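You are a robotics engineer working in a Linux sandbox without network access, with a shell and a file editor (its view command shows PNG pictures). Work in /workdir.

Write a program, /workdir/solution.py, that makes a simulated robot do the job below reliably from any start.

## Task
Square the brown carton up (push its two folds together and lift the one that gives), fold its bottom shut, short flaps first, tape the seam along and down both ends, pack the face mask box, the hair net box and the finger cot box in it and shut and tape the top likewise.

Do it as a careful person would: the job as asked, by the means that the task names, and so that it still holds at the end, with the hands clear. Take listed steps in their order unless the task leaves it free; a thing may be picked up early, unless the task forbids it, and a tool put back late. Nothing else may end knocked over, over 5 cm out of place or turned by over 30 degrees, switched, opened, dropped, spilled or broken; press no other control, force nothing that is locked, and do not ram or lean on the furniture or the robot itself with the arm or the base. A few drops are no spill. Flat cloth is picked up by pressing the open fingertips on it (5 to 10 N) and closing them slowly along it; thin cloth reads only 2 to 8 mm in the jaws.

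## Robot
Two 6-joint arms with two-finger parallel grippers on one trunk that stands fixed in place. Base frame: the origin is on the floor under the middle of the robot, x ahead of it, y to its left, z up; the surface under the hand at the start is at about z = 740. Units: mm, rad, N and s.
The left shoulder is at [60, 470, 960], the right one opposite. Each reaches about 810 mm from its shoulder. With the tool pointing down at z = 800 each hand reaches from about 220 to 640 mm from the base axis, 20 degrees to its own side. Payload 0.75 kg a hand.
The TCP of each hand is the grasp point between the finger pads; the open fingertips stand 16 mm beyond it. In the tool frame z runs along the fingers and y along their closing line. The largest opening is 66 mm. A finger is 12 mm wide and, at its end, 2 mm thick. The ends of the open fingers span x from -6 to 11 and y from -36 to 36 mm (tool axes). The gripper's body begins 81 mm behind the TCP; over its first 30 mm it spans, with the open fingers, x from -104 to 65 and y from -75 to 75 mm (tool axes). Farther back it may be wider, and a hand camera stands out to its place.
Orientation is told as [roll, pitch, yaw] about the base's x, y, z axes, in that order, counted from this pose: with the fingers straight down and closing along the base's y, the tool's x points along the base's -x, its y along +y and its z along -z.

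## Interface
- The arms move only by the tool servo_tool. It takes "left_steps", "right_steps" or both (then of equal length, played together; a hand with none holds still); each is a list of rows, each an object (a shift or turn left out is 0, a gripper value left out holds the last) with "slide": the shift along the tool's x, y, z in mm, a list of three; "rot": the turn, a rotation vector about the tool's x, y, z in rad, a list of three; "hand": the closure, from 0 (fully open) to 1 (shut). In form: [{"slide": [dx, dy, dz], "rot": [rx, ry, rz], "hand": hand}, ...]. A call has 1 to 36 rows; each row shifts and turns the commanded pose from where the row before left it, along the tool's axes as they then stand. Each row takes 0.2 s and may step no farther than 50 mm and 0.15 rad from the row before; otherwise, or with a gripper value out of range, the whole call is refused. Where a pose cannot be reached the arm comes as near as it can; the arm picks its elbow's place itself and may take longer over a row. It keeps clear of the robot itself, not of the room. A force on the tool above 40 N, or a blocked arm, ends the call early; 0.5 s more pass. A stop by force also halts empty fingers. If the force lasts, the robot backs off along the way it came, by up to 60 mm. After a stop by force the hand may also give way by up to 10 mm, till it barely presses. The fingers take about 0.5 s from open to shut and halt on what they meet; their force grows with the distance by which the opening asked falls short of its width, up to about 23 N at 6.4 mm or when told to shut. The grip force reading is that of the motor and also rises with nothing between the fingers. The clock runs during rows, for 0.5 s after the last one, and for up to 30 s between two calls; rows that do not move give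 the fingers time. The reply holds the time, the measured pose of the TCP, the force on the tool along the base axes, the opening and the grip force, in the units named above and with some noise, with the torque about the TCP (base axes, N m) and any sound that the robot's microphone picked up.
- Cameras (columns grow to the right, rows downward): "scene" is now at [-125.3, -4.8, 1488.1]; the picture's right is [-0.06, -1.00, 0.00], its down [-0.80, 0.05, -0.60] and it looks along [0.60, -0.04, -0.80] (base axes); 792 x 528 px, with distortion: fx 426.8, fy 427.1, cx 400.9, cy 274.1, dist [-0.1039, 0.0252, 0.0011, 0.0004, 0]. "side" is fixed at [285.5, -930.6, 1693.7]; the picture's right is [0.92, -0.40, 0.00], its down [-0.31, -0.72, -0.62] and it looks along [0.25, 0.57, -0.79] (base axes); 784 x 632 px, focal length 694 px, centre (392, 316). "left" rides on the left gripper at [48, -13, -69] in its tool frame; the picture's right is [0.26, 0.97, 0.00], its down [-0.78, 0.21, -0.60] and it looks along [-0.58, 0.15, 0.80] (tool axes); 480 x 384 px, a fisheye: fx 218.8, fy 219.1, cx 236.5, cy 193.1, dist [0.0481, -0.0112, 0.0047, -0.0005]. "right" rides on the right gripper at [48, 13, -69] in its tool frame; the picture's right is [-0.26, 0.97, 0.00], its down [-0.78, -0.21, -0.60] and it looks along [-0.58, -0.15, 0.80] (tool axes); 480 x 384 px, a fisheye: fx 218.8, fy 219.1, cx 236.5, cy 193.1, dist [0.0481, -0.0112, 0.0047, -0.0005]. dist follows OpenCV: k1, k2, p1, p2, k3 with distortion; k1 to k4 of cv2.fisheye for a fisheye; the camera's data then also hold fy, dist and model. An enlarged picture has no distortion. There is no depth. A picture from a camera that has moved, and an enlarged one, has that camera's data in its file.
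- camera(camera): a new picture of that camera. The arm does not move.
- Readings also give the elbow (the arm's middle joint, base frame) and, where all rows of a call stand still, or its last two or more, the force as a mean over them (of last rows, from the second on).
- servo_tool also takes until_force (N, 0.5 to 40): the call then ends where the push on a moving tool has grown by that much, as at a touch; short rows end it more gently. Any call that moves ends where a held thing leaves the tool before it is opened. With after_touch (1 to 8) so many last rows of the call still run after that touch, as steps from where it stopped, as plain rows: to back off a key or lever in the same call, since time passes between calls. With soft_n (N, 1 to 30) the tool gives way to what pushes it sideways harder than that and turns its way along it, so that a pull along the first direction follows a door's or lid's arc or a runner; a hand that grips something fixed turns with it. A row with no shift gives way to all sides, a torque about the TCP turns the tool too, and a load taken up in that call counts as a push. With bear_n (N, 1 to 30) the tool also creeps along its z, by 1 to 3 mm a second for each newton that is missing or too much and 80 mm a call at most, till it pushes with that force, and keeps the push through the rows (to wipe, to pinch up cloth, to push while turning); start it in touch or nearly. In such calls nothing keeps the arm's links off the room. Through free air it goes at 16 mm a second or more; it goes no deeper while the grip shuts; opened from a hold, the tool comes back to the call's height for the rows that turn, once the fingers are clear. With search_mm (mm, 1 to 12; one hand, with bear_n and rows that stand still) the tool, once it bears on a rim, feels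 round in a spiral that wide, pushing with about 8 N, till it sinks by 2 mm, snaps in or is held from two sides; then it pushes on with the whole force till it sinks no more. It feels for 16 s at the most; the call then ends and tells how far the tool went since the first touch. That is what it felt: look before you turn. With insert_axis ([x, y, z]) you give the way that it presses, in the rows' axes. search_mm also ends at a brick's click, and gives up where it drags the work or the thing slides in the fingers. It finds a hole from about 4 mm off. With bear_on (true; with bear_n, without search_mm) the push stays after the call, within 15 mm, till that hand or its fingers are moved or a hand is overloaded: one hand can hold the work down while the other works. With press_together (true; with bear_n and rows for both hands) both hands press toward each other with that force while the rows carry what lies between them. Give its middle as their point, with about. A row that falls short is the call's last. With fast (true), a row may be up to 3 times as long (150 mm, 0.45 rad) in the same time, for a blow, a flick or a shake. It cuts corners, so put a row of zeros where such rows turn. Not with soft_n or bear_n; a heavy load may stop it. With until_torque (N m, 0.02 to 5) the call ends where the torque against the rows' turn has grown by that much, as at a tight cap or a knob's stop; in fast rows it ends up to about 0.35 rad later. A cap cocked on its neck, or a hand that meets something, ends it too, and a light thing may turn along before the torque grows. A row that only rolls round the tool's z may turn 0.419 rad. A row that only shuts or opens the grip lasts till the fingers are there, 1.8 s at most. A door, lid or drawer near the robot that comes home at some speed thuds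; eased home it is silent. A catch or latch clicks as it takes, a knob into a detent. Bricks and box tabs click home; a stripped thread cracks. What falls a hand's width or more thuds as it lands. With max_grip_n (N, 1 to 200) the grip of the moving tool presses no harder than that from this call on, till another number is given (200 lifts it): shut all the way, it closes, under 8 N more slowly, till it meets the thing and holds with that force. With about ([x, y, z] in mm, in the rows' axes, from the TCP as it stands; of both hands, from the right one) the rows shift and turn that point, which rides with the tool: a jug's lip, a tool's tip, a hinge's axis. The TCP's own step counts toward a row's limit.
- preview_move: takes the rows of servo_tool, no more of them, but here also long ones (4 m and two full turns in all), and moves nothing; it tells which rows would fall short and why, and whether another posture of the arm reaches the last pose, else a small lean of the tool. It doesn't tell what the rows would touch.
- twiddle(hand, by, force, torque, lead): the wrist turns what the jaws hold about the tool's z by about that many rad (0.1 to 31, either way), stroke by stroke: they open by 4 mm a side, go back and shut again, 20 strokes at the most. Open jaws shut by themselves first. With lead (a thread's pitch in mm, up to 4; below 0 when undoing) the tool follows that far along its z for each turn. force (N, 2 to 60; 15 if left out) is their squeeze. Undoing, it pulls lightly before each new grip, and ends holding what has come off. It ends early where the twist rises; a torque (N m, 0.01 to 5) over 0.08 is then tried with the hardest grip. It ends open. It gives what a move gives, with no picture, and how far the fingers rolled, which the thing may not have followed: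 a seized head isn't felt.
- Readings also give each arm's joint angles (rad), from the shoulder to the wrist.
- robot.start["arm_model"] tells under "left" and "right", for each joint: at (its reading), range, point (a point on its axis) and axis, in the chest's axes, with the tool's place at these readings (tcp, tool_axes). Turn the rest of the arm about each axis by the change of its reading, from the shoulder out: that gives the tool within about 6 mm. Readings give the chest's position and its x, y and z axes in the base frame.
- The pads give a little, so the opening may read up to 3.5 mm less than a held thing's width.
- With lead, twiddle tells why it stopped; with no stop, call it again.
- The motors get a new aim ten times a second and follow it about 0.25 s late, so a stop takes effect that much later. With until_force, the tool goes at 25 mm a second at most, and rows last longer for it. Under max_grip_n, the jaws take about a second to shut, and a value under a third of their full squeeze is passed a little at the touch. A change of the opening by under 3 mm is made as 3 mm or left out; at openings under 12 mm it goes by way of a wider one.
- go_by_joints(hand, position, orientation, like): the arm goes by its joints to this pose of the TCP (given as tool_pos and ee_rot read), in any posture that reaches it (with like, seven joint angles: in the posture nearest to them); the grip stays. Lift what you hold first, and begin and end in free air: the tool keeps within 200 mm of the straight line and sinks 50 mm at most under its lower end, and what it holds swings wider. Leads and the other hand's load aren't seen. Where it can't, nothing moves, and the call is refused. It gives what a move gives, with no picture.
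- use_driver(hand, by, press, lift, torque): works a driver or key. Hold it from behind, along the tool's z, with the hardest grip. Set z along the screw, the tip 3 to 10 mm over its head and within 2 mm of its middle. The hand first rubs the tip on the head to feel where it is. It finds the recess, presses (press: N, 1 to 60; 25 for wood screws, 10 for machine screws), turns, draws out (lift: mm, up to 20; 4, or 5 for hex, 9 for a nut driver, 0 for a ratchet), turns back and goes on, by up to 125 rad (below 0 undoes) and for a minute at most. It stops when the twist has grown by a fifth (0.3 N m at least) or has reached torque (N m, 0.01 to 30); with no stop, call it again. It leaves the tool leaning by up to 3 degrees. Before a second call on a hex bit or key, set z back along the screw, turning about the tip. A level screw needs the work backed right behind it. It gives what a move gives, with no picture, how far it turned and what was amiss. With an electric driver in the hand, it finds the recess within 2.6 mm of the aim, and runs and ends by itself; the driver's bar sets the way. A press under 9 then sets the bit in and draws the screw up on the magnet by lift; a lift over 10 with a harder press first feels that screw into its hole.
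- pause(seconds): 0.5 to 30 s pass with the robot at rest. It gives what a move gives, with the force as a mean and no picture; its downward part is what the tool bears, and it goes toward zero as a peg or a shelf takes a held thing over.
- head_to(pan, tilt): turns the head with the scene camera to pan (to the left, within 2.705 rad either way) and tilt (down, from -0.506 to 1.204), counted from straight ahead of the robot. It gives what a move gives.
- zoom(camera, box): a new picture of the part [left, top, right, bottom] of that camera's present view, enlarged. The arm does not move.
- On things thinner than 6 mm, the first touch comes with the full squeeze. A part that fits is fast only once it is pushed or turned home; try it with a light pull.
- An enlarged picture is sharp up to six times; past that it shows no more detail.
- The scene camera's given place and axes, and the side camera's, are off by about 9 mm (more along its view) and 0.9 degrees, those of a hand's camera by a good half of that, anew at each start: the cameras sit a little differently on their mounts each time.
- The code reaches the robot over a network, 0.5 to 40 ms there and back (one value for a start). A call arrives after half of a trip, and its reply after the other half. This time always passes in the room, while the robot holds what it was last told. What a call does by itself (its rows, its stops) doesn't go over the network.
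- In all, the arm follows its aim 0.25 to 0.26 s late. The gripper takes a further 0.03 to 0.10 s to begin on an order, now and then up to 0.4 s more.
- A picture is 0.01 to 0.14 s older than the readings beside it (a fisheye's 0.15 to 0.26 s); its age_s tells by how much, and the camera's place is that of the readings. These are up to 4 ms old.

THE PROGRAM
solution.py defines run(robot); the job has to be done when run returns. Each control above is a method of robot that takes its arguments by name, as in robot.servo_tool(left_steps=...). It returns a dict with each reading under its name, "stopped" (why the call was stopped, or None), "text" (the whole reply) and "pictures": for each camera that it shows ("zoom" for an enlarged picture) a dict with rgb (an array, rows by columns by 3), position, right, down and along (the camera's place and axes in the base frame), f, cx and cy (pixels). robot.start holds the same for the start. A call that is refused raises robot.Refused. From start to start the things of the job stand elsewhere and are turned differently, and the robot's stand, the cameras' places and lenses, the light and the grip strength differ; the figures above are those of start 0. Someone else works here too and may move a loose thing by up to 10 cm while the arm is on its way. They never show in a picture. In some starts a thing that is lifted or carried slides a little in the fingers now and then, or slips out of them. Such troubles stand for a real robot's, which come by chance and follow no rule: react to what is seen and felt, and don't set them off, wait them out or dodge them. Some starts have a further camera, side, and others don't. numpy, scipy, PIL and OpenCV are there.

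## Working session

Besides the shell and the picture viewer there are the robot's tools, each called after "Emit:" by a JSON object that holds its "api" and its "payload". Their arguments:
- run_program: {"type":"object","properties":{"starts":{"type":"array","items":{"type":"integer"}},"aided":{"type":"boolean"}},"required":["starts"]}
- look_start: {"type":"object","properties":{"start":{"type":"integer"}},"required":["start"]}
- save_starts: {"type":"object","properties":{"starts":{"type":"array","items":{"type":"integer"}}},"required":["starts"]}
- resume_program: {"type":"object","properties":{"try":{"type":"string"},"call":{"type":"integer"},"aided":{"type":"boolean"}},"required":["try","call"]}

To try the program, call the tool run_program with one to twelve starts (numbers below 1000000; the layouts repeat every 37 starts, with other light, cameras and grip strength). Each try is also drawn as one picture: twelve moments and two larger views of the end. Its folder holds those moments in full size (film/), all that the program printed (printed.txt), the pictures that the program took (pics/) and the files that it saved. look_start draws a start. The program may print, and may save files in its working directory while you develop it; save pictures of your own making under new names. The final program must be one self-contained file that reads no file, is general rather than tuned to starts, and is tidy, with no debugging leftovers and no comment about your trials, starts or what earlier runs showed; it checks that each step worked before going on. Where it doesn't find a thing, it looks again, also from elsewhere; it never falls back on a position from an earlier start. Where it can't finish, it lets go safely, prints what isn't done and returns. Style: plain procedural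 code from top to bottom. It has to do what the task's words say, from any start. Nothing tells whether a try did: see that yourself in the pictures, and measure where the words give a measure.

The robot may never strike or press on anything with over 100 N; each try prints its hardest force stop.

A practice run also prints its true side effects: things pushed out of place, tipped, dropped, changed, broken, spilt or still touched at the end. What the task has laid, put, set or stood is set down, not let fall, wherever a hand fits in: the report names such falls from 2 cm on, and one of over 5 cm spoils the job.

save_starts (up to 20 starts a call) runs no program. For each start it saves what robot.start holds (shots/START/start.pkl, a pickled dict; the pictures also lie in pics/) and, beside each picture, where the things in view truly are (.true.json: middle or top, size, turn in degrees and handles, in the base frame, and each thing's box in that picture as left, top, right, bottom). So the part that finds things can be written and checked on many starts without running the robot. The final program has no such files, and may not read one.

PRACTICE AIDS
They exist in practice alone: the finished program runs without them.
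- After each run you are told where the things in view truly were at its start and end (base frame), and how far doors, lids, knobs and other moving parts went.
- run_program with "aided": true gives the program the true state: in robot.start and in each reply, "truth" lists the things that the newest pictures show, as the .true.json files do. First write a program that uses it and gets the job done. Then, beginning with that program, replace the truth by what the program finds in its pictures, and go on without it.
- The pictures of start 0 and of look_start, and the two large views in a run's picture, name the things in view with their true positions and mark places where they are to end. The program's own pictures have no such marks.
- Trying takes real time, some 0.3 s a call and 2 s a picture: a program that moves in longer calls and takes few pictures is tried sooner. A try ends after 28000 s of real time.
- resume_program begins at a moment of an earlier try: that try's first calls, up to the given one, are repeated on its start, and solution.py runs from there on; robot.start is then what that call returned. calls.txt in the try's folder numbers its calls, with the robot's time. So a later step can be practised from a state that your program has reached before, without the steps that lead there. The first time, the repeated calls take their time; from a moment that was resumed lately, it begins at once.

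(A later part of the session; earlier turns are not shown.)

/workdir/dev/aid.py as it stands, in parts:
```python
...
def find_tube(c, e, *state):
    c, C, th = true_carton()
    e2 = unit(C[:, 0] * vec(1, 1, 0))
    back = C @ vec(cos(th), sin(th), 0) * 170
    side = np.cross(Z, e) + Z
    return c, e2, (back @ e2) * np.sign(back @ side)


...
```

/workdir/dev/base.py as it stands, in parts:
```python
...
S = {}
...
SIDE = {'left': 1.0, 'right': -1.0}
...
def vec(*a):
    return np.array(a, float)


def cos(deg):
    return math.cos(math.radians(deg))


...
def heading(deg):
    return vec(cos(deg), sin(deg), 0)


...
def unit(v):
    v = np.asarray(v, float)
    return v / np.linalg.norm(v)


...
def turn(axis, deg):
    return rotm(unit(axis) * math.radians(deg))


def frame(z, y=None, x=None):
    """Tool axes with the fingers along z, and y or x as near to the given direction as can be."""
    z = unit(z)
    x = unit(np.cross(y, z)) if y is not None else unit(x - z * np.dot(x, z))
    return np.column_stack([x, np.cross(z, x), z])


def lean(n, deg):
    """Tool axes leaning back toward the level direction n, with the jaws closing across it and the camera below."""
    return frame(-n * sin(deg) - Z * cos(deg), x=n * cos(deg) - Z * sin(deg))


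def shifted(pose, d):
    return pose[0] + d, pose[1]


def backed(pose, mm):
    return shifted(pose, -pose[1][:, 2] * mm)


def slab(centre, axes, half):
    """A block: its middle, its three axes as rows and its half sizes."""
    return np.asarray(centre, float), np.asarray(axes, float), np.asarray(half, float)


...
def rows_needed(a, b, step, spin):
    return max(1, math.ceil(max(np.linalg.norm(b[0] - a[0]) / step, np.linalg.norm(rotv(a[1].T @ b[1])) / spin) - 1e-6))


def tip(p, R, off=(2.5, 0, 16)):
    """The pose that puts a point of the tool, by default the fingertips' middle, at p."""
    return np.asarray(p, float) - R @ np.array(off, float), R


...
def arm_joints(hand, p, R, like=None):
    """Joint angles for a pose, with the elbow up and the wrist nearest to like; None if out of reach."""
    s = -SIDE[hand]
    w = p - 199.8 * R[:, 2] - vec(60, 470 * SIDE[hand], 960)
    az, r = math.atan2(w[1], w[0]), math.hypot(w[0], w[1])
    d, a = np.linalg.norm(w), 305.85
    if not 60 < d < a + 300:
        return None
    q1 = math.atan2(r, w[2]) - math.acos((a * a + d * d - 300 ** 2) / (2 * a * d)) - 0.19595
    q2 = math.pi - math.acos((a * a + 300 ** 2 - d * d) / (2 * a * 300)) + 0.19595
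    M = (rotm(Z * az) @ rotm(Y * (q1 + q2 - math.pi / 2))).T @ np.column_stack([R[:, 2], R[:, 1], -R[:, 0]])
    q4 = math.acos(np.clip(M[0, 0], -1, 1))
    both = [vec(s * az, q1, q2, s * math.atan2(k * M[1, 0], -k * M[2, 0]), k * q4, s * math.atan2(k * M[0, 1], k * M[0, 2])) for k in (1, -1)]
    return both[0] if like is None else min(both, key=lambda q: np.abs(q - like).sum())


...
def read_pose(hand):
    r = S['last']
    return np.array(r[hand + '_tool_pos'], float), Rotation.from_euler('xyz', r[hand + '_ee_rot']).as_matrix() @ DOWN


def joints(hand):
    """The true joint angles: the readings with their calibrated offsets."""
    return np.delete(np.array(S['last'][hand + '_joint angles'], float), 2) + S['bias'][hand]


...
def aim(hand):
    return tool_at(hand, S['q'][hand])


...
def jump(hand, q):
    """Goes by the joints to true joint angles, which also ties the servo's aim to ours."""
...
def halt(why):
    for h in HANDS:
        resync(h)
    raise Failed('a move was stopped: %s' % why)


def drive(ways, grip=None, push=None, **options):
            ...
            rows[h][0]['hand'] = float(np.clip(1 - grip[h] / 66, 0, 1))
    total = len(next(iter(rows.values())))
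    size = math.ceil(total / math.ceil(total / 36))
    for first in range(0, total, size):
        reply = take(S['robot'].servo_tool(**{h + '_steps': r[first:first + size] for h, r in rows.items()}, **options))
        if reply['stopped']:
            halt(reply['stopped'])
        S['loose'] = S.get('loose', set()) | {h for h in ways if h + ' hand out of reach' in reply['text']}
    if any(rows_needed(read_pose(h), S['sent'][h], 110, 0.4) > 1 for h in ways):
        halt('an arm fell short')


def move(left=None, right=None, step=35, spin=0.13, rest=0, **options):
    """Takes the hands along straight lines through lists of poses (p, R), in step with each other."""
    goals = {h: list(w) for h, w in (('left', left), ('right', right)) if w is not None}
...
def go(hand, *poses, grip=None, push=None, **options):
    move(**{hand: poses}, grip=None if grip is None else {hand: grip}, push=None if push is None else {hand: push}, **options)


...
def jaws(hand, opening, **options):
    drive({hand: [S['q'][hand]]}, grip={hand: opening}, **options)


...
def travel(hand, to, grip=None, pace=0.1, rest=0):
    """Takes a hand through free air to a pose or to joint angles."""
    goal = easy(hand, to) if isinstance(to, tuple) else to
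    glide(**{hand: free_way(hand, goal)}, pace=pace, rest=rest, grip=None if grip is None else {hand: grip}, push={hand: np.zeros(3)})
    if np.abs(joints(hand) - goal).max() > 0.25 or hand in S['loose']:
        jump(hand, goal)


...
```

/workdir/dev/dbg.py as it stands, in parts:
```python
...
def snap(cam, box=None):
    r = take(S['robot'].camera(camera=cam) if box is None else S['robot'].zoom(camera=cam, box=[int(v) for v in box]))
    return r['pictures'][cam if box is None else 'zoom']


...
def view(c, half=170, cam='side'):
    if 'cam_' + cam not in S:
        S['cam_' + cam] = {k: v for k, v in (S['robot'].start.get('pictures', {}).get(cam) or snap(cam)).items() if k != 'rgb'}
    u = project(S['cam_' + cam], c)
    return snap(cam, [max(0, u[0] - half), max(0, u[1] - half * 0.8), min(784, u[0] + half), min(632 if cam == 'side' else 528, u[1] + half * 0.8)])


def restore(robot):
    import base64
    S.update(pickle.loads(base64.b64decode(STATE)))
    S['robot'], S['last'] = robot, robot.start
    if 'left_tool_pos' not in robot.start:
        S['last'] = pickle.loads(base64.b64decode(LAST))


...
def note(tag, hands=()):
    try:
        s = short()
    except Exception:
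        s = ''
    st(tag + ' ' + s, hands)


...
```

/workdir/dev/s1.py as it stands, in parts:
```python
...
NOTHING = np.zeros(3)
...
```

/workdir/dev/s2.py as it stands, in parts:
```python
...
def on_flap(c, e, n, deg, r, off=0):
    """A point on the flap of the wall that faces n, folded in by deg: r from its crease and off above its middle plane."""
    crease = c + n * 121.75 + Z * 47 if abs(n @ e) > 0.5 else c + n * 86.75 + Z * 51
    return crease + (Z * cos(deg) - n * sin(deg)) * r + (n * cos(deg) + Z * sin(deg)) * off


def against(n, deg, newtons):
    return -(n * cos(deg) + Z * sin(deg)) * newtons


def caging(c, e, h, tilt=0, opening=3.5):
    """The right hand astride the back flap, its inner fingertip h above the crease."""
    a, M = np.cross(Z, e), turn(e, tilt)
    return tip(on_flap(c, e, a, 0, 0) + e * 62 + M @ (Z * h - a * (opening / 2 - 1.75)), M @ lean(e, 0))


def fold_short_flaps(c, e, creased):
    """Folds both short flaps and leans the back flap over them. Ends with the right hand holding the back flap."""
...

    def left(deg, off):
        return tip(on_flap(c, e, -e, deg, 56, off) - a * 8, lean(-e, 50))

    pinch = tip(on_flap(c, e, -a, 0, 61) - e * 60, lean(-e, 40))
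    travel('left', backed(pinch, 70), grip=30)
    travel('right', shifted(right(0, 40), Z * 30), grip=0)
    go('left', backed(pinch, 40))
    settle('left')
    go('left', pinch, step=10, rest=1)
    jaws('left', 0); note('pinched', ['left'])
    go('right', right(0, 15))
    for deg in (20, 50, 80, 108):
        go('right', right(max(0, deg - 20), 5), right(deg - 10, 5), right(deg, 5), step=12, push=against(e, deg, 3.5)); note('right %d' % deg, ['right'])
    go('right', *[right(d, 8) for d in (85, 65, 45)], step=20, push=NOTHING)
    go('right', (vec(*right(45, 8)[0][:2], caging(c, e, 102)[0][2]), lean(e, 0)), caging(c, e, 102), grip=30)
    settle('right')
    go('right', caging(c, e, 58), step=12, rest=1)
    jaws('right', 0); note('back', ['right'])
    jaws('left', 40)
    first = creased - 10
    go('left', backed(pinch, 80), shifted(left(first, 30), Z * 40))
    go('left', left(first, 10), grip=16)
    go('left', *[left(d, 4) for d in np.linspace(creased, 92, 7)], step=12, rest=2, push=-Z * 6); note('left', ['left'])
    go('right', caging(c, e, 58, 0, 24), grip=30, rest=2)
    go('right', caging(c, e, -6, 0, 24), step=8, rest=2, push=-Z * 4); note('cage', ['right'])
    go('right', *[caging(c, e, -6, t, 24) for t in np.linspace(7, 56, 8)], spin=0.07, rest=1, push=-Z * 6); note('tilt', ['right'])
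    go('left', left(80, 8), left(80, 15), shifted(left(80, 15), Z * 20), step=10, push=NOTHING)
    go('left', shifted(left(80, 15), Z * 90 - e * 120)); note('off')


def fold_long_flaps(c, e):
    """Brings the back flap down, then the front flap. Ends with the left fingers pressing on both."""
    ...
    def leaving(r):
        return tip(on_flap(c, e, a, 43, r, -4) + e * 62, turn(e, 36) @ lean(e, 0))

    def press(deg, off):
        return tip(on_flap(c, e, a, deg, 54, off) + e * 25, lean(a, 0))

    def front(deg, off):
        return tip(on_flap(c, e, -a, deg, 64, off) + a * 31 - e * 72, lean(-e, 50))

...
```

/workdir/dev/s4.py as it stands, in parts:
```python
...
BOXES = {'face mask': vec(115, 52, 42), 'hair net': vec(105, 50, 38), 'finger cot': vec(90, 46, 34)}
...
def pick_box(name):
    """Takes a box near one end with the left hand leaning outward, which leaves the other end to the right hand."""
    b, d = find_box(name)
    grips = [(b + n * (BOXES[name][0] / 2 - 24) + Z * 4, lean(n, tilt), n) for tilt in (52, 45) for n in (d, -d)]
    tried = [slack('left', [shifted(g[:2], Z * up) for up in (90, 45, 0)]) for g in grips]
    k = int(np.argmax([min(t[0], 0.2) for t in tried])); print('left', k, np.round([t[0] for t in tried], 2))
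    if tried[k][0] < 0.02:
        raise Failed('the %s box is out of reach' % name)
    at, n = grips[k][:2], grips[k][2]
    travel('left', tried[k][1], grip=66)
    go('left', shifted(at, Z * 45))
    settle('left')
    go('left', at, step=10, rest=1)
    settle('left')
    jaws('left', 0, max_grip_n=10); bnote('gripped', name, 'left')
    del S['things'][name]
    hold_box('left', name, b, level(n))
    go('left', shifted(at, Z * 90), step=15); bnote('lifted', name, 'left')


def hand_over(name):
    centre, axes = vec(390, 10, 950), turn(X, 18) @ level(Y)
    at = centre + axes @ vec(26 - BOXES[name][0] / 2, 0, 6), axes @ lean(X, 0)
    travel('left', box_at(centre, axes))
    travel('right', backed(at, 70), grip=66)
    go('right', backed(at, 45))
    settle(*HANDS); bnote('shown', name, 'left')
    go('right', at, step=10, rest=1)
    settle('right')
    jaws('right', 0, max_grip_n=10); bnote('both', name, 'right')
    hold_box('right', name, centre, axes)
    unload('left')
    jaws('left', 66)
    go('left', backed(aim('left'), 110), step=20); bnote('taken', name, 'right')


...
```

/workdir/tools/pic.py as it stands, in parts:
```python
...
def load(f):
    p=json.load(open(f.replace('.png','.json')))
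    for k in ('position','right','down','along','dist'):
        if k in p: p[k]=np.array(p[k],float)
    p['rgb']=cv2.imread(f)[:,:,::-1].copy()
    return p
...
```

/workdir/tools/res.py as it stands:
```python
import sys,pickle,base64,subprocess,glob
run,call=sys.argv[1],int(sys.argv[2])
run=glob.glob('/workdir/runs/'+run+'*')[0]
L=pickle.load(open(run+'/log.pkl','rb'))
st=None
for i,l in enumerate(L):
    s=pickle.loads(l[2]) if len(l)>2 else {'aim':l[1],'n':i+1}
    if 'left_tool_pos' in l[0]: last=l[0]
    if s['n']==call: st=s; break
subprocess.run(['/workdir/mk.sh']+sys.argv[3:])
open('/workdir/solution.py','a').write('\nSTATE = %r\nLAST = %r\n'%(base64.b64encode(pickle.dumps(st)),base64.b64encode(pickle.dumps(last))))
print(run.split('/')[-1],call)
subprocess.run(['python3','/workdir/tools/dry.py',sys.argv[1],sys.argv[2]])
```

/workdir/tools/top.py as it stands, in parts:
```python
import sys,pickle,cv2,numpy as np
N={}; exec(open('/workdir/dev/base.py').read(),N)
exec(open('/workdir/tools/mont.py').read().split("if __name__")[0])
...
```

Emit:
{"api": "resume_program", "payload": {"try": "runs/073_start11", "call": 185, "aided": true}}

```text
start 11: the program ran to its end; ended at 481 s after 95 calls; force stops 0; side effects: none; picture: runs/074_start11/film.png
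truly, at the start (base frame, mm): brown carton middle [353.0, -135.0, 742.0], turned -90.0 degrees; face mask box middle [528.0, 151.0, 765.0], turned -90.0 degrees; brown carton inside top [308.0, -135.0, 828.0], turned -90.0 degrees; hair net box middle [440.0, 151.0, 763.0], turned -90.0 degrees; finger cot box middle [354.0, 151.0, 761.0], turned -90.0 degrees; order tray middle [440.0, 151.0, 745.0], turned -90.0 degrees; brown carton back wall middle [353.0, -305.0, 752.0], turned to 178.0 degrees (shut 90.0, open 0.0); brown carton left wall middle [353.0, -100.0, 749.0], turned to 2.0 degrees (shut 90.0, open 0.0); brown carton back top flap middle [447.0, -305.0, 752.0], turned to 0.0 degrees (shut 90.0, open 0.0); brown carton back bottom flap middle [259.0, -305.0, 752.0], turned to 0.0 degrees (shut 90.0, open 0.0); brown carton right wall middle [353.0, -340.0, 745.0], turned to 2.0 degrees (shut 90.0, open 0.0); brown carton front top flap middle [447.0, -135.0, 742.0], turned to 0.0 degrees (shut 90.0, open 0.0); brown carton front bottom flap middle [259.0, -135.0, 742.0], turned to 0.0 degrees (shut 90.0, open 0.0); brown carton left top flap middle [443.0, -100.0, 749.0], turned to 0.0 degrees (shut 90.0, open 0.0); brown carton left bottom flap middle [263.0, -100.0, 749.0], turned to 0.0 degrees (shut 90.0, open 0.0); brown carton right top flap middle [443.0, -340.0, 745.0], turned to -0.0 degrees (shut 90.0, open 0.0)
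truly, at the end (base frame, mm): brown carton middle [466.0, -176.0, 792.0], turned -69.0 degrees; face mask box middle [369.0, -161.0, 768.0], turned -69.0 degrees; brown carton inside top [385.0, -207.0, 748.0], turned -69.0 degrees; hair net box middle [370.0, -160.0, 808.0], turned -70.0 degrees; finger cot box middle [418.0, -255.0, 764.0], turned 111.0 degrees; brown carton front top flap middle [466.0, -176.0, 886.0], turned to 0.2 degrees (shut 90.0, open 0.0); brown carton back top flap middle [306.0, -244.0, 886.0], turned to 0.4 degrees (shut 90.0, open 0.0); brown carton right top flap middle [430.0, -324.0, 882.0], turned to -0.0 degrees (shut 90.0, open 0.0); brown carton left top flap middle [342.0, -96.0, 882.0], turned to 0.0 degrees (shut 90.0, open 0.0); brown carton back wall middle [306.0, -244.0, 792.0], turned to 92.3 degrees (shut 90.0, open 0.0); brown carton right wall middle [429.0, -324.0, 792.0], turned to 87.7 degrees (shut 90.0, open 0.0); brown carton left wall middle [342.0, -96.0, 792.0], turned to 87.7 degrees (shut 90.0, open 0.0); brown carton front bottom flap middle [426.0, -192.0, 742.0], turned to 90.2 degrees (shut 90.0, open 0.0); brown carton right bottom flap middle [413.0, -284.0, 746.0], turned to 89.9 degrees (shut 90.0, open 0.0); brown carton back bottom flap middle [346.0, -229.0, 742.0], turned to 90.2 degrees (shut 90.0, open 0.0); brown carton left bottom flap middle [359.0, -136.0, 746.0], turned to 89.9 degrees (shut 90.0, open 0.0)
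truly, parts that move: brown carton back wall turns from 90 (shut) to 0 (open) degrees: 178 at the start, 92.3 to 178 on the way, 92.3 at the end; brown carton left wall turns from 90 (shut) to 0 (open) degrees: 2 at the start, 2 to 87.7 on the way, 87.7 at the end; brown carton back top flap turns from 90 (shut) to 0 (open) degrees: 0 at the start, 0 to 0.4 on the way, 0.4 at the end; brown carton back bottom flap turns from 90 (shut) to 0 (open) degrees: 0 at the start, 0 to 90.2 on the way, 90.2 at the end; brown carton right wall turns from 90 (shut) to 0 (open) degrees: 2 at the start, 2 to 87.7 on the way, 87.7 at the end; brown carton front top flap turns from 90 (shut) to 0 (open) degrees: 0 at the start, 0 to 0.5 on the way, 0.2 at the end; brown carton front bottom flap turns from 90 (shut) to 0 (open) degrees: 0 at the start, 0 to 90.2 on the way, 90.2 at the end; brown carton left top flap turns from 90 (shut) to 0 (open) degrees: 0 at the start, 0 to 0 on the way, 0 at the end
left 1 [-9.    0.33 -9.    0.36]
197 gripped b[528 151 765] in[-19 2 26] c[ 386 -211 792] yaw-69 sh8 F[4 0 0] w51
198 lifted b[527 152 849] in[-19 2 26] c[ 386 -211 792] yaw-69 sh8 F[ 4 -1 -3] w51
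206 shown b[390 13 950] in[-17 2 25] c[ 386 -211 792] yaw-69 sh8 F[ 5 -3  0] w51
209 both b[389 13 950] in[35 0 4] c[ 386 -211 792] yaw-69 sh8 F[-3 -3  1] w50
211 taken b[389 13 949] in[35 1 5] c[ 386 -211 792] yaw-69 sh8 F[-1  0  1] w50
214 over b[ 370 -171 897] in[35 0 4] c[ 386 -211 792] yaw-69 sh8 F[0 1 2] w50
215 in b[ 369 -162 782] in[35 1 3] c[ 386 -211 792] yaw-69 sh8 F[2 0 1] w50
216 down b[ 369 -162 768] in[34 1 4] c[ 386 -211 792] yaw-69 sh8 F[ 0 -1  5] w50
218 left b[ 369 -162 768] in[ 44 7 199] c[ 386 -211 792] yaw-69 sh8 F[ 0  0 -3] w66
left 1 [-9.    0.49 -9.    0.53]
222 gripped b[441 151 763] in[-13 0 25] c[ 386 -211 792] yaw-69 sh8 F[-1  0  2] w49
223 lifted b[441 151 846] in[-13 2 26] c[ 386 -211 792] yaw-69 sh8 F[ 4 -1 -4] w49
230 shown b[393 10 950] in[-12 2 26] c[ 386 -211 792] yaw-69 sh8 F[ 3 -2 -2] w49
236 both b[392 10 952] in[26 1 4] c[ 386 -211 792] yaw-69 sh8 F[0 0 2] w49
238 taken b[392 10 952] in[26 0 4] c[ 386 -211 792] yaw-69 sh8 F[ 0 -1  0] w49
244 over b[ 373 -172 895] in[26 1 5] c[ 386 -211 792] yaw-69 sh8 F[0 0 0] w49
245 in b[ 371 -161 822] in[26 1 6] c[ 386 -211 792] yaw-69 sh8 F[1 0 1] w49
246 down b[ 371 -161 809] in[26 2 5] c[ 386 -211 792] yaw-69 sh8 F[ 0 -1  3] w49
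248 left b[ 371 -161 808] in[ 36 5 160] c[ 386 -211 792] yaw-69 sh8 F[-1  1 -3] w66
left 1 [-0.    0.6   0.11  0.65]
253 gripped b[355 151 761] in[-10 1 19] c[ 386 -211 792] yaw-69 sh8 F[-2  2  2] w45
254 lifted b[354 152 846] in[-8 1 19] c[ 386 -211 792] yaw-69 sh8 F[ 2 -1 -4] w45
261 shown b[377 -5 949] in[-8 2 20] c[ 386 -211 792] yaw-69 sh8 F[-1 -1 -4] w45
REACH 262 right (row 1: the arm would meet the other arm; short by 8.0 mm and 0.017 ra
267 both b[381 -4 952] in[12 1 11] c[ 386 -211 792] yaw-69 sh8 F[-3 -4  0] w45
269 taken b[381 -4 952] in[13 0 11] c[ 386 -211 792] yaw-69 sh8 F[-3 -4  0] w45
273 over b[ 406 -234 901] in[13 0 9] c[ 386 -211 792] yaw-69 sh8 F[2 0 2] w45
274 in b[ 417 -255 783] in[14 0 15] c[ 386 -210 792] yaw-69 sh8 F[1 0 8] w45
275 down b[ 418 -254 782] in[13 -1 6] c[ 386 -210 792] yaw-69 sh8 F[-2  0 14] w46
277 left b[ 418 -255 764] in[ 42 1 212] c[ 386 -210 792] yaw-69 sh8 F[ 0 -1 -2] w66
```

```bash
cd /workdir && cat tools/log.py; python3 tools/log.py 074 254 277 | cut -c1-260; python3 - <<'E'
import pickle
L=pickle.load(open('/workdir/runs/074_start11/log.pkl','rb'))
for l in L:
    s=pickle.loads(l[2])
    if 254<=s['n']<=277:
        for x in l[0]['text'].split('\n'):
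            if 'reach' in x or 'short' in x: print(s['n'],x[:300])
E
```

```text
"""log.py RUN [first] : per call time, forces, carton angles"""
import sys,pickle,glob,numpy as np
run=glob.glob('/workdir/runs/'+sys.argv[1]+'*')[0]; first=int(sys.argv[2]) if len(sys.argv)>2 else 0; last=int(sys.argv[3]) if len(sys.argv)>3 else 9999
for l in pickle.load(open(run+'/log.pkl','rb')):
    r=l[0]; n=pickle.loads(l[2])['n']
    if not first<=n<=last or 'left_tool_pos' not in r: continue
    t={x['name'].replace('brown carton ',''):x for x in r.get('truth',[])}
    f=lambda end:'/'.join('%.0f'%t['%s %s flap'%(k,end)]['now'] if '%s %s flap'%(k,end) in t else '-' for k in('left','right','front','back'))
    i=lambda v:','.join('%.0f'%x for x in v)
    print(n,r.get('t'),'L',i(r['left_tool_pos']),'F',i(r['left_wrist_force']),'R',i(r['right_tool_pos']),'F',i(r['right_wrist_force']),'sh',t.get('left wall',t.get('right wall',{})).get('now'),'B',f('bottom'),'T',f('top'))
254 441.4 L 337,169,851 F 2,-1,-4 R 384,-196,970 F 1,2,-2 sh 87.7 B 90/90/90/90 T 0/-0/0/0
255 445.8 L 391,28,956 F -4,4,-1 R 384,-196,971 F 2,1,-1 sh 87.7 B 90/90/90/90 T 0/-0/0/0
256 447.5 L 392,28,956 F -4,6,-0 R 392,-35,1014 F -5,-9,-4 sh 87.7 B 90/90/90/90 T 0/-0/0/0
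257 448.3 L 397,32,952 F -2,7,-4 R 400,-30,1000 F -1,-5,5 sh 87.7 B 90/90/90/90 T 0/-0/0/0
258 449.3 L 397,34,951 F -1,8,-6 R 399,-30,994 F -0,-8,6 sh 87.7 B 90/90/90/90 T 0/-0/0/0
259 450.2 L 396,33,951 F -2,11,-7 R 398,-30,994 F 0,-9,8 sh 87.7 B 90/90/90/90 T 0/-0/0/0
260 451.1 L 397,32,952 F -2,13,-8 R 399,-29,994 F 2,-9,11 sh 87.7 B 90/90/90/90 T 0/-0/0/0
261 452.3 L 376,10,957 F -1,-1,-4 R 372,-13,978 F -4,-6,-2 sh 87.7 B 90/90/90/90 T 0/-0/0/0
262 453.0 L 376,10,958 F 0,-1,-3 R 371,-14,976 F -3,-4,-0 sh 87.7 B 90/90/90/90 T 0/-0/0/0
263 454.0 L 376,10,958 F -0,-1,-3 R 382,-19,966 F 0,0,3 sh 87.7 B 90/90/90/90 T 0/-0/0/0
264 454.9 L 376,10,958 F 1,-2,-3 R 381,-20,959 F 1,2,2 sh 87.7 B 90/90/90/90 T 0/-0/0/0
265 455.8 L 376,10,959 F 1,-1,-3 R 381,-20,959 F -3,-3,1 sh 87.7 B 90/90/90/90 T 0/-0/0/0
266 456.8 L 376,10,959 F 1,-1,-3 R 381,-20,957 F -5,-6,-1 sh 87.7 B 90/90/90/90 T 0/-0/0/0
267 458.9 L 379,11,960 F 2,-1,-4 R 381,-19,958 F -3,-4,0 sh 87.7 B 90/90/90/90 T 0/-0/0/0
268 459.8 L 379,11,960 F 2,-2,-2 R 381,-19,958 F -2,-3,0 sh 87.7 B 90/90/90/90 T 0/-0/0/0
269 461.6 L 392,87,1039 F 1,0,-2 R 382,-19,958 F -3,-4,0 sh 87.7 B 90/90/90/90 T 0/-0/0/0
270 467.6 L 392,87,1041 F 0,-0,-3 R 397,-228,1030 F 4,4,0 sh 87.7 B 90/90/90/90 T 0/-0/0/0
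271 468.5 L 392,87,1041 F 1,-1,-2 R 404,-223,1002 F 0,0,2 sh 87.7 B 90/90/90/90 T 0/-0/0/0
272 470.2 L 392,87,1042 F 1,-1,-3 R 403,-222,913 F 0,1,2 sh 87.7 B 90/90/90/90 T 0/-0/0/0
273 471.2 L 392,87,1042 F 1,-1,-1 R 402,-223,910 F 2,0,2 sh 87.7 B 90/90/90/90 T 0/-0/0/0
274 474.7 L 393,87,1043 F 1,-1,-1 R 412,-243,797 F 1,-0,8 sh 87.7 B 90/90/90/90 T 0/-0/0/0
275 476.2 L 393,87,1043 F 1,-1,-2 R 413,-242,788 F -2,-0,14 sh 87.7 B 90/90/90/90 T 0/-0/0/0
276 477.2 L 393,87,1044 F 1,-1,-1 R 411,-244,781 F 1,1,2 sh 87.7 B 90/90/90/90 T 0/-0/0/0
277 480.7 L 393,87,1044 F 1,0,-0 R 402,-224,976 F 0,-1,-2 sh 87.7 B 90/90/90/90 T 0/-0/0/0
262 right hand out of reach, approached as far as the arm can: row 1 (row 1: the arm would meet the other arm; short by 8.0 mm and 0.017 rad)
```

View /workdir/runs/074_start11/film.png

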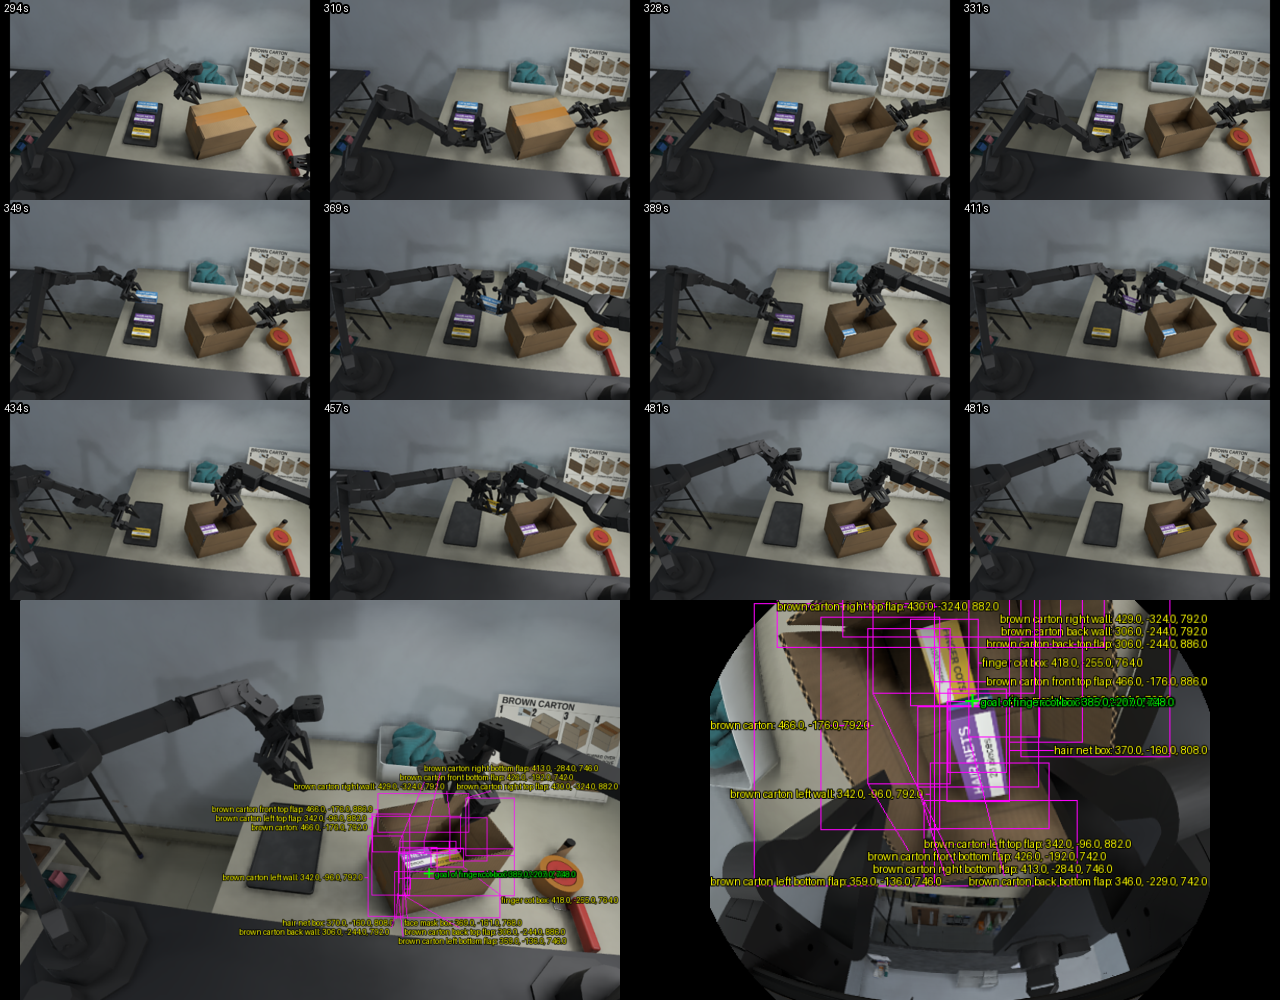

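```bash
cd /workdir && python3 - <<'E'
s=open('dev/s4.py').read()
s=s.replace("b + n * (BOXES[name][0] / 2 - 24) + Z * 4","b + n * 29 + Z * 4")
s=s.replace("vec(26 - BOXES[name][0] / 2, 0, 6)","vec(-27, 0, 6)")
s=s.replace("""    travel('right', backed(at, 70), grip=66)
    go('right', backed(at, 45))
""","""    travel('right', shifted(at, axes @ vec(-70, 0, 45)), grip=66)
    go('right', shifted(at, axes @ vec(-40, 0, 25)))
""")
open('dev/s4.py','w').write(s)
E
cat > dev/t2.py <<'E'

def test(robot):
    restore(robot); snap("scene"); jump('right', S['q']['right'])
    c, e, _ = find_tube(vec(380, -180, 830), heading(-68))
    fold_short_flaps(c, e, 0)
    if 'DRY' not in globals():
        c, e, _ = find_tube(c, e)
    fold_long_flaps(c, e)
    view(c, 130); view(c, 130, 'scene')
E
tail -4 runs/074_start11/calls.txt; python3 tools/res.py 074 277 dev/aid.py dev/s1.py dev/s2.py dev/s3.py dev/s4.py dev/t2.py 2>&1
```

```text
277 480.7 s servo_tool
278 480.8 s zoom
279 480.8 s camera
280 480.8 s zoom
DRY call 303 right jump [ 0.56  0.32  2.05 -0.59  0.2  -0.77] [ 0.56  0.32  2.09 -1.09  0.13 -0.26]
DRY call 311 right jump [ 0.57  0.29  2.15 -2.07  0.16  0.72] [ 0.56  0.27  2.1  -1.19  0.13 -0.17]
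dry ok 57 calls 83 s
074_start11 277
```

Emit:
{"api": "resume_program", "payload": {"try": "runs/074_start11", "call": 277, "aided": true}}

```text
start 11: the program ran to its end; ended at 549 s after 37 calls; force stops 0; side effects: none; picture: runs/075_start11/film.png
truly, at the start (base frame, mm): brown carton middle [353.0, -135.0, 742.0], turned -90.0 degrees; face mask box middle [528.0, 151.0, 765.0], turned -90.0 degrees; brown carton inside top [308.0, -135.0, 828.0], turned -90.0 degrees; hair net box middle [440.0, 151.0, 763.0], turned -90.0 degrees; finger cot box middle [354.0, 151.0, 761.0], turned -90.0 degrees; order tray middle [440.0, 151.0, 745.0], turned -90.0 degrees; brown carton back wall middle [353.0, -305.0, 752.0], turned to 178.0 degrees (shut 90.0, open 0.0); brown carton left wall middle [353.0, -100.0, 749.0], turned to 2.0 degrees (shut 90.0, open 0.0); brown carton back top flap middle [447.0, -305.0, 752.0], turned to 0.0 degrees (shut 90.0, open 0.0); brown carton back bottom flap middle [259.0, -305.0, 752.0], turned to 0.0 degrees (shut 90.0, open 0.0); brown carton right wall middle [353.0, -340.0, 745.0], turned to 2.0 degrees (shut 90.0, open 0.0); brown carton front top flap middle [447.0, -135.0, 742.0], turned to 0.0 degrees (shut 90.0, open 0.0); brown carton front bottom flap middle [259.0, -135.0, 742.0], turned to 0.0 degrees (shut 90.0, open 0.0); brown carton left top flap middle [443.0, -100.0, 749.0], turned to 0.0 degrees (shut 90.0, open 0.0); brown carton left bottom flap middle [263.0, -100.0, 749.0], turned to 0.0 degrees (shut 90.0, open 0.0); brown carton right top flap middle [443.0, -340.0, 745.0], turned to -0.0 degrees (shut 90.0, open 0.0)
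truly, at the end (base frame, mm): brown carton middle [495.0, -255.0, 792.0], turned -63.0 degrees; face mask box middle [395.0, -251.0, 768.0], turned -64.0 degrees; hair net box middle [398.0, -247.0, 808.0], turned -64.0 degrees; finger cot box middle [456.0, -337.0, 764.0], turned 117.0 degrees; brown carton left top flap middle [365.0, -189.0, 882.0], turned to 0.9 degrees (shut 90.0, open 0.0); brown carton left wall middle [364.0, -189.0, 792.0], turned to 87.7 degrees (shut 90.0, open 0.0); brown carton left bottom flap middle [385.0, -226.0, 745.0], turned to 89.7 degrees (shut 90.0, open 0.0); brown carton front top flap middle [481.0, -262.0, 883.0], turned to 21.5 degrees (shut 90.0, open 0.0); brown carton front bottom flap middle [457.0, -275.0, 742.0], turned to 90.0 degrees (shut 90.0, open 0.0); brown carton back top flap middle [342.0, -340.0, 886.0], turned to -1.3 degrees (shut 90.0, open 0.0); brown carton back wall middle [343.0, -339.0, 792.0], turned to 92.3 degrees (shut 90.0, open 0.0); brown carton back bottom flap middle [382.0, -320.0, 742.0], turned to 90.0 degrees (shut 90.0, open 0.0); brown carton right top flap middle [454.0, -369.0, 848.0], turned to 77.8 degrees (shut 90.0, open 0.0); brown carton right bottom flap middle [453.0, -368.0, 745.0], turned to 89.7 degrees (shut 90.0, open 0.0); brown carton right wall middle [474.0, -406.0, 792.0], turned to 87.7 degrees (shut 90.0, open 0.0); order tray middle [440.0, 151.0, 745.0], turned -90.0 degrees
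truly, parts that move: brown carton back wall turns from 90 (shut) to 0 (open) degrees: 178 at the start, 92.3 to 178 on the way, 92.3 at the end; brown carton left wall turns from 90 (shut) to 0 (open) degrees: 2 at the start, 2 to 87.7 on the way, 87.7 at the end; brown carton back top flap turns from 90 (shut) to 0 (open) degrees: 0 at the start, -1.4 to 1.4 on the way, -1.3 at the end; brown carton back bottom flap turns from 90 (shut) to 0 (open) degrees: 0 at the start, 0 to 90.2 on the way, 90 at the end; brown carton right wall turns from 90 (shut) to 0 (open) degrees: 2 at the start, 2 to 87.7 on the way, 87.7 at the end; brown carton front top flap turns from 90 (shut) to 0 (open) degrees: 0 at the start, 0 to 44.1 on the way, 21.5 at the end; brown carton front bottom flap turns from 90 (shut) to 0 (open) degrees: 0 at the start, 0 to 90.2 on the way, 90 at the end; brown carton left top flap turns from 90 (shut) to 0 (open) degrees: 0 at the start, 0 to 1.7 on the way, 0.9 at the end
285 pinched c[387 -210 792] yaw-69 sh88 B90/90/90/90 T0/-0/0/1 | l p[281 -176 917] e[0 1 -2] r0.2 F[-2 5 1] w3
287 right 20 c[387 -210 792] yaw-69 sh88 B90/90/90/90 T0/19/0/1 | r p[383 -332 916] e[2 -4 -1] r0.4 F[8 -4 1] w0
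288 right 50 c[387 -210 792] yaw-69 sh88 B90/90/90/90 T0/46/0/1 | r p[372 -300 904] e[3 -6 1] r0.7 F[2 -4 3] w0
289 right 80 c[387 -210 792] yaw-69 sh88 B90/90/90/90 T0/76/0/0 | r p[365 -281 874] e[3 -6 2] r0.7 F[1 -2 6] w0
290 right 108 c[387 -210 792] yaw-69 sh88 B90/90/90/90 T0/108/0/0 | r p[364 -278 838] e[2 -4 1] r0.5 F[0 0 4] w0
295 back c[387 -210 792] yaw-69 sh88 B90/90/90/90 T0/87/1/0 | r p[488 -234 917] e[-1 0 0] r0.1 F[-2 -1 1] w3
299 left c[402 -266 793] yaw-55 sh88 B90/90/90/90 T2/86/1/0 | l p[340 -140 849] e[-11 2 -5] r1.8 F[-10 18 12] w15
301 cage c[403 -269 792] yaw-55 sh88 B90/90/90/90 T2/86/-0/0 | r p[478 -236 856] e[0 2 3] r0.5 F[1 1 8] w30
302 tilt c[407 -265 792] yaw-57 sh88 B90/90/90/90 T1/87/42/0 | r p[481 -245 850] e[5 -5 10] r3.6 F[0 -2 14] w30
304 off c[407 -265 792] yaw-57 sh88 B90/90/90/90 T1/87/42/0
309 nip c[418 -283 792] yaw-61 sh88 B90/90/90/90 T1/85/44/-1 | l p[377 -144 881] e[-3 2 -9] r1.2 F[-5 11 2] w0
311 out c[419 -297 792] yaw-63 sh88 B90/90/90/90 T1/78/22/-1
312 rolled c[419 -297 792] yaw-63 sh88 B90/90/90/90 T1/78/22/-1 | l p[368 -153 855] e[4 4 -2] r0.5 F[-1 6 3] w0
REACH 313 right (row 11: joint 4 at its end (1 is at the shoulder); short by 9.0 mm an
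REACH 314 right (row 1: joint 4 at its end (1 is at the shoulder); short by 2.0 mm and
FAILED a move was stopped: an arm fell short
```

```bash
cd /workdir && cat > tools/q.py <<'E'
"""q.py RUN first last hand: read joints against aimed joints"""
import sys,pickle,glob,numpy as np
np.set_printoptions(suppress=True,linewidth=200)
run=glob.glob('/workdir/runs/'+sys.argv[1]+'*')[0]; h=sys.argv[4]
for l in pickle.load(open(run+'/log.pkl','rb')):
    r=l[0]; s=pickle.loads(l[2])
    if int(sys.argv[2])<=s['n']<=int(sys.argv[3]) and 'left_tool_pos' in r:
        print(s['n'],r['t'],(np.delete(r[h+'_joint angles'],2)+s['bias'][h]).round(2),s['q'][h].round(2),np.round(r[h+'_wrist_force']),r[h+'_grip_width'],r[h+'_grasp_force'])
E
python3 tools/q.py 075 294 314 right;  python3 tools/q.py 063 86 104 right
```

```text
294 507.7 [ 0.5   0.51  1.31  0.    1.32 -1.43] [ 0.5   0.51  1.32 -0.    1.32 -1.43] [1. 1. 1.] 30.0 0.1
295 509.8 [ 0.5   0.51  1.32  0.    1.32 -1.43] [ 0.5   0.51  1.32 -0.    1.32 -1.43] [-2. -1.  1.] 3.0 8.7
296 510.8 [ 0.5   0.51  1.32  0.    1.32 -1.43] [ 0.5   0.51  1.32 -0.    1.32 -1.43] [-2. -0.  1.] 3.0 9.4
297 512.8 [ 0.5   0.51  1.32  0.    1.32 -1.43] [ 0.5   0.51  1.32 -0.    1.32 -1.43] [-2. -1.  1.] 3.0 9.0
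298 514.0 [ 0.5   0.51  1.32  0.    1.32 -1.43] [ 0.5   0.51  1.32 -0.    1.32 -1.43] [-2. -1.  0.] 3.0 9.4
299 517.7 [ 0.45  0.51  1.32 -0.04  1.3  -1.44] [ 0.5   0.51  1.32 -0.    1.32 -1.43] [ 9. -8.  1.] 6.6 11.9
300 518.8 [ 0.51  0.48  1.37 -0.    1.29 -1.43] [ 0.51  0.48  1.37 -0.    1.29 -1.43] [ 7.  4. -1.] 29.7 0.0
301 521.6 [ 0.51  0.55  1.47 -0.    1.12 -1.43] [ 0.51  0.55  1.47  0.    1.12 -1.43] [1. 1. 8.] 29.7 0.2
302 525.5 [ 0.56  0.34  2.22 -2.65  0.37  1.25] [ 0.58  0.39  2.26 -2.76  0.5   1.35] [-0. -2. 14.] 30.0 1.2
303 527.2 [ 0.56  0.34  2.22 -2.66  0.37  1.26] [ 0.58  0.39  2.26 -2.76  0.5   1.35] [ 1. -2. 13.] 30.0 1.6
304 528.5 [ 0.56  0.34  2.22 -2.66  0.37  1.26] [ 0.58  0.39  2.26 -2.76  0.5   1.35] [ 1. -3. 14.] 30.0 1.3
305 531.9 [ 0.56  0.34  2.22 -2.66  0.37  1.26] [ 0.58  0.39  2.26 -2.76  0.5   1.35] [ 1. -2. 13.] 30.0 1.4
306 532.6 [ 0.56  0.34  2.22 -2.66  0.37  1.26] [ 0.58  0.39  2.26 -2.76  0.5   1.35] [-0. -2. 12.] 30.0 1.5
307 533.6 [ 0.56  0.34  2.22 -2.66  0.37  1.26] [ 0.58  0.39  2.26 -2.76  0.5   1.35] [ 1. -3. 13.] 30.4 1.7
308 535.1 [ 0.53  0.34  2.23 -2.66  0.38  1.26] [ 0.58  0.39  2.26 -2.76  0.5   1.35] [ 4. -7. 11.] 30.7 3.5
309 538.2 [ 0.54  0.35  2.23 -2.66  0.37  1.26] [ 0.58  0.39  2.26 -2.76  0.5   1.35] [ 5. -8. 10.] 30.4 1.6
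310 540.0 [ 0.37  0.31  1.98 -2.75 -0.33  1.03] [ 0.36  0.3   2.04 -2.55 -0.23  0.82] [-2.  1. -2.] 40.3 0.0
311 542.1 [ 0.32 -0.04  2.12 -2.84 -0.54  1.09] [ 0.31 -0.08  2.22 -2.75 -0.42  0.99] [ 4.  2. -1.] 40.3 0.0
312 545.1 [ 0.32 -0.05  2.12 -2.84 -0.54  1.09] [ 0.31 -0.08  2.22 -2.75 -0.42  0.99] [ 4.  1. -1.] 40.3 0.1
313 547.8 [ 0.34  0.06  1.95 -3.04 -0.13  2.48] [0.48 0.31 1.53 0.   1.3  3.04] [-5. -2. -0.] 40.3 0.1
314 548.6 [ 0.34  0.06  1.95 -3.05 -0.11  2.55] [0.48 0.31 1.53 0.   1.3  3.04] [-6. -3.  0.] 40.3 0.1
86 139.2 [ 0.57  0.12  2.14 -1.3   0.12 -0.17] [ 0.58  0.14  2.22 -2.52  0.23  1.05] [1. 0. 8.] 28.4 1.5
87 141.1 [ 0.57  0.11  2.14 -1.29  0.12 -0.19] [ 0.58  0.14  2.22 -2.52  0.23  1.05] [-0.  0.  6.] 29.4 3.6
89 144.1 [ 0.57  0.11  2.14 -1.29  0.12 -0.18] [ 0.58  0.14  2.22 -2.52  0.23  1.05] [0. 0. 7.] 29.0 2.4
90 144.9 [ 0.57  0.11  2.14 -1.29  0.12 -0.18] [ 0.58  0.14  2.22 -2.52  0.23  1.05] [0. 1. 7.] 29.0 2.7
91 145.9 [ 0.57  0.11  2.14 -1.29  0.12 -0.18] [ 0.58  0.14  2.22 -2.52  0.23  1.05] [ 2. -0.  8.] 29.0 2.6
92 147.4 [ 0.57  0.11  2.14 -1.29  0.12 -0.18] [ 0.58  0.14  2.22 -2.52  0.23  1.05] [0. 0. 8.] 29.0 2.4
93 148.9 [ 0.57  0.12  2.14 -1.33  0.12 -0.13] [ 0.58  0.14  2.22 -2.52  0.23  1.05] [ 0. -0.  6.] 30.7 0.0
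94 150.6 [ 0.55  0.15  1.84 -0.12  0.65 -1.35] [ 0.56  0.11  1.97 -0.19  0.45 -1.28] [-4. -2. -2.] 39.6 0.1
95 152.7 [ 0.57 -0.13  1.88 -0.1   0.9  -1.37] [ 0.59 -0.23  2.07 -0.17  0.69 -1.3 ] [ 4.  2. -0.] 39.6 0.1
96 155.6 [ 0.57 -0.13  1.88 -0.1   0.9  -1.37] [ 0.59 -0.23  2.07 -0.17  0.69 -1.3 ] [3. 2. 2.] 39.6 0.1
97 158.6 [ 0.59  0.43  1.02  0.02  1.8  -2.95] [ 0.61  0.28  1.29  0.    1.57 -2.95] [-6. -6. -4.] 39.6 0.2
98 159.6 [ 0.6   0.3   1.27 -0.    1.58 -2.95] [ 0.61  0.28  1.29  0.    1.57 -2.95] [6. 4. 2.] 39.6 0.1
99 160.6 [ 0.6   0.31  1.45 -0.    1.38 -2.95] [ 0.61  0.31  1.47  0.    1.37 -2.95] [0. 1. 2.] 39.6 0.0
100 161.5 [ 0.6   0.31  1.47  0.    1.36 -2.95] [ 0.61  0.31  1.47  0.    1.37 -2.95] [3. 3. 1.] 39.6 0.1
101 162.4 [ 0.61  0.31  1.47  0.    1.36 -2.95] [ 0.61  0.31  1.47  0.    1.37 -2.95] [ 0. -0.  0.] 39.6 0.0
102 163.4 [ 0.61  0.31  1.47  0.    1.37 -2.95] [ 0.61  0.31  1.47  0.    1.37 -2.95] [-1. -2. -1.] 39.6 0.1
103 164.3 [ 0.61  0.31  1.47  0.    1.37 -2.95] [ 0.61  0.31  1.47  0.    1.37 -2.95] [-4. -4. -2.] 39.6 0.1
104 165.7 [ 0.61  0.31  1.5   0.    1.33 -2.95] [ 0.61  0.31  1.51  0.    1.33 -2.95] [ 2.  3. 12.] 39.6 0.1
```

```bash
cd /workdir && python3 - <<'E'
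s=open('dev/base.py').read()
s=s.replace("""    return both[0] if like is None else min(both, key=lambda q: np.abs(q - like).sum())
""","""    q = both[0] if like is None else min(both, key=lambda q: np.abs(q - like).sum())
    if like is not None and q4 < 0.03 and abs(like[4]) < 1:
        q[3:] = like[3], q[4] * math.cos(q[3] - like[3]), like[5] + (q[3] + q[5] - like[3] - like[5] + math.pi) % (2 * math.pi) - math.pi
    return q
""")
s=s.replace("""def slab(""","""def in_line(hand, p, y):
    \"\"\"The pose with the fingertips at p, closing along y, and in the arm's upright plane, so that the forearm need not roll.\"\"\"
    at = p, None
    for _ in range(2):
        z = np.cross(y, np.cross(Z, at[0] - vec(60, 470 * SIDE[hand], 0)))
        at = tip(p, frame(-z * np.sign(z[2]), y=y))
    return at


def slab(""",1)
s=s.replace("""    if any(rows_needed(read_pose(h), S['sent'][h], 110, 0.4) > 1 for h in ways):
        halt('an arm fell short')
""","""    if any(rows_needed(read_pose(h), S['sent'][h], 110, 0.4) > 1 for h in ways):
        halt('an arm fell short')
    for h in ways:
        if abs(joints(h)[3] - S['q'][h][3]) > 1.6:
            S['q'][h] = arm_joints(h, *aim(h), joints(h))
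""")
open('dev/base.py','w').write(s)
s=open('dev/s2.py').read()
s=s.replace("""    return tip(on_flap(c, e, a, 0, 0) + e * 62 + M @ (Z * h - a * (opening / 2 - 1.75)), M @ lean(e, 0))""",
"""    return in_line('right', on_flap(c, e, a, 0, 0) + e * 62 + M @ (Z * h - a * (opening / 2 - 1.75)), M @ -a)""")
s=s.replace("""        return tip(on_flap(c, e, a, 43, r, -4) + e * 62, turn(e, 36) @ lean(e, 0))""",
"""        return in_line('right', on_flap(c, e, a, 43, r, -4) + e * 62, turn(e, 36) @ -a)""")
s=s.replace("e * 25, lean(a, 0))","e * 25, lean(-a, 0))")
s=s.replace("""    def left(deg, off):
        return tip(on_flap(c, e, -e, deg, 56, off) - a * 8, lean(-e, 50))
""","""    def left(deg, off, across=-8):
        return tip(on_flap(c, e, -e, deg, 56 + 8 * (across > 0), off) + a * across, lean(-e, 50))
""")
s=s.replace("""    first = creased - 10
    go('left', backed(pinch, 80), shifted(left(first, 30), Z * 40))
    go('left', left(first, 10), grip=16)
    go('left', *[left(d, 4) for d in np.linspace(creased, 92, 7)], step=12, rest=2, push=-Z * 6); note('left', ['left'])
""","""    go('left', backed(pinch, 80))
    if not creased:
        go('left', left(0, 45, 0), left(0, 30, 50), left(0, 15, 50), grip=0)
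        for deg in (20, 50, 80):
            go('left', *[left(d, 5, 50) for d in (deg - 20, deg - 10, deg)], step=12, push=against(-e, deg, 3.5)); note('crease %d' % deg, ['left'])
        go('left', *[left(d, 8, 50) for d in (60, 40, 25)], step=20, push=NOTHING)
    go('left', shifted(left(30, 25), Z * 30 * creased), grip=16)
    go('left', left(30, 10))
    go('left', *[left(d, 4) for d in np.linspace(40, 92, 7)], step=12, rest=2, push=-Z * 6); note('left', ['left'])
""")
s=s.replace("    jaws('left', 0); note('pinched'","    jaws('left', 0, max_grip_n=200); note('pinched'")
s=s.replace("    jaws('right', 0); note('back'","    jaws('right', 0, max_grip_n=200); note('back'")
open('dev/s2.py','w').write(s)
E
python3 - <<'E'
exec(open('/workdir/dev/base.py').read())
e=heading(-69);a=np.cross(Z,e)
print(lean(e,0).round(2), -a)
E
sed -i 's/fold_short_flaps(c, e, 0)/fold_short_flaps(c, e, False)/' dev/t2.py;  python3 tools/res.py 074 277 dev/aid.py dev/s1.py dev/s2.py dev/s3.py dev/s4.py dev/t2.py 2>&1
```

```text
[[ 0.36 -0.93 -0.  ]
 [-0.93 -0.36  0.  ]
 [ 0.    0.   -1.  ]] [-0.93358043 -0.35836795  0.        ]
DRY call 299 left jump [ 1.13  0.41  1.65  0.26  0.2  -0.38] [ 1.07  0.41  1.76  0.85  0.1  -1.01]
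dry ok 63 calls 88 s
074_start11 277
```

```bash
cd /workdir && python3 - <<'E'
s=open('dev/base.py').read()
s=s.replace("""def in_line(hand, p, y):""","""def homeward(hand, p):
    \"\"\"The level direction from p to a shoulder.\"\"\"
    return unit(vec(60 - p[0], 470 * SIDE[hand] - p[1], 0))


def reaching(hand, p, deg):
    \"\"\"The pose with the fingertips at p and the hand leaning back toward its shoulder.\"\"\"
    return tip(p, lean(homeward(hand, p), deg))


def in_line(hand, p, y):""")
s=s.replace("np.cross(Z, at[0] - vec(60, 470 * SIDE[hand], 0))","np.cross(Z, homeward(hand, at[0]))")
open('dev/base.py','w').write(s)
s=open('dev/s2.py').read()
s=s.replace("tip(on_flap(c, e, -e, deg, 56 + 8 * (across > 0), off) + a * across, lean(-e, 50))","reaching('left', on_flap(c, e, -e, deg, 56 + 8 * (across > 0), off) + a * across, 50)")
s=s.replace("tip(on_flap(c, e, -a, deg, 64, off) + a * 31 - e * 72, lean(-e, 50))","reaching('left', on_flap(c, e, -a, deg, 64, off) + a * 31 - e * 72, 50)")
open('dev/s2.py','w').write(s)
E
python3 tools/res.py 074 277 dev/aid.py dev/s1.py dev/s2.py dev/s3.py dev/s4.py dev/t2.py 2>&1
```

```text
dry ok 63 calls 88 s
074_start11 277
```

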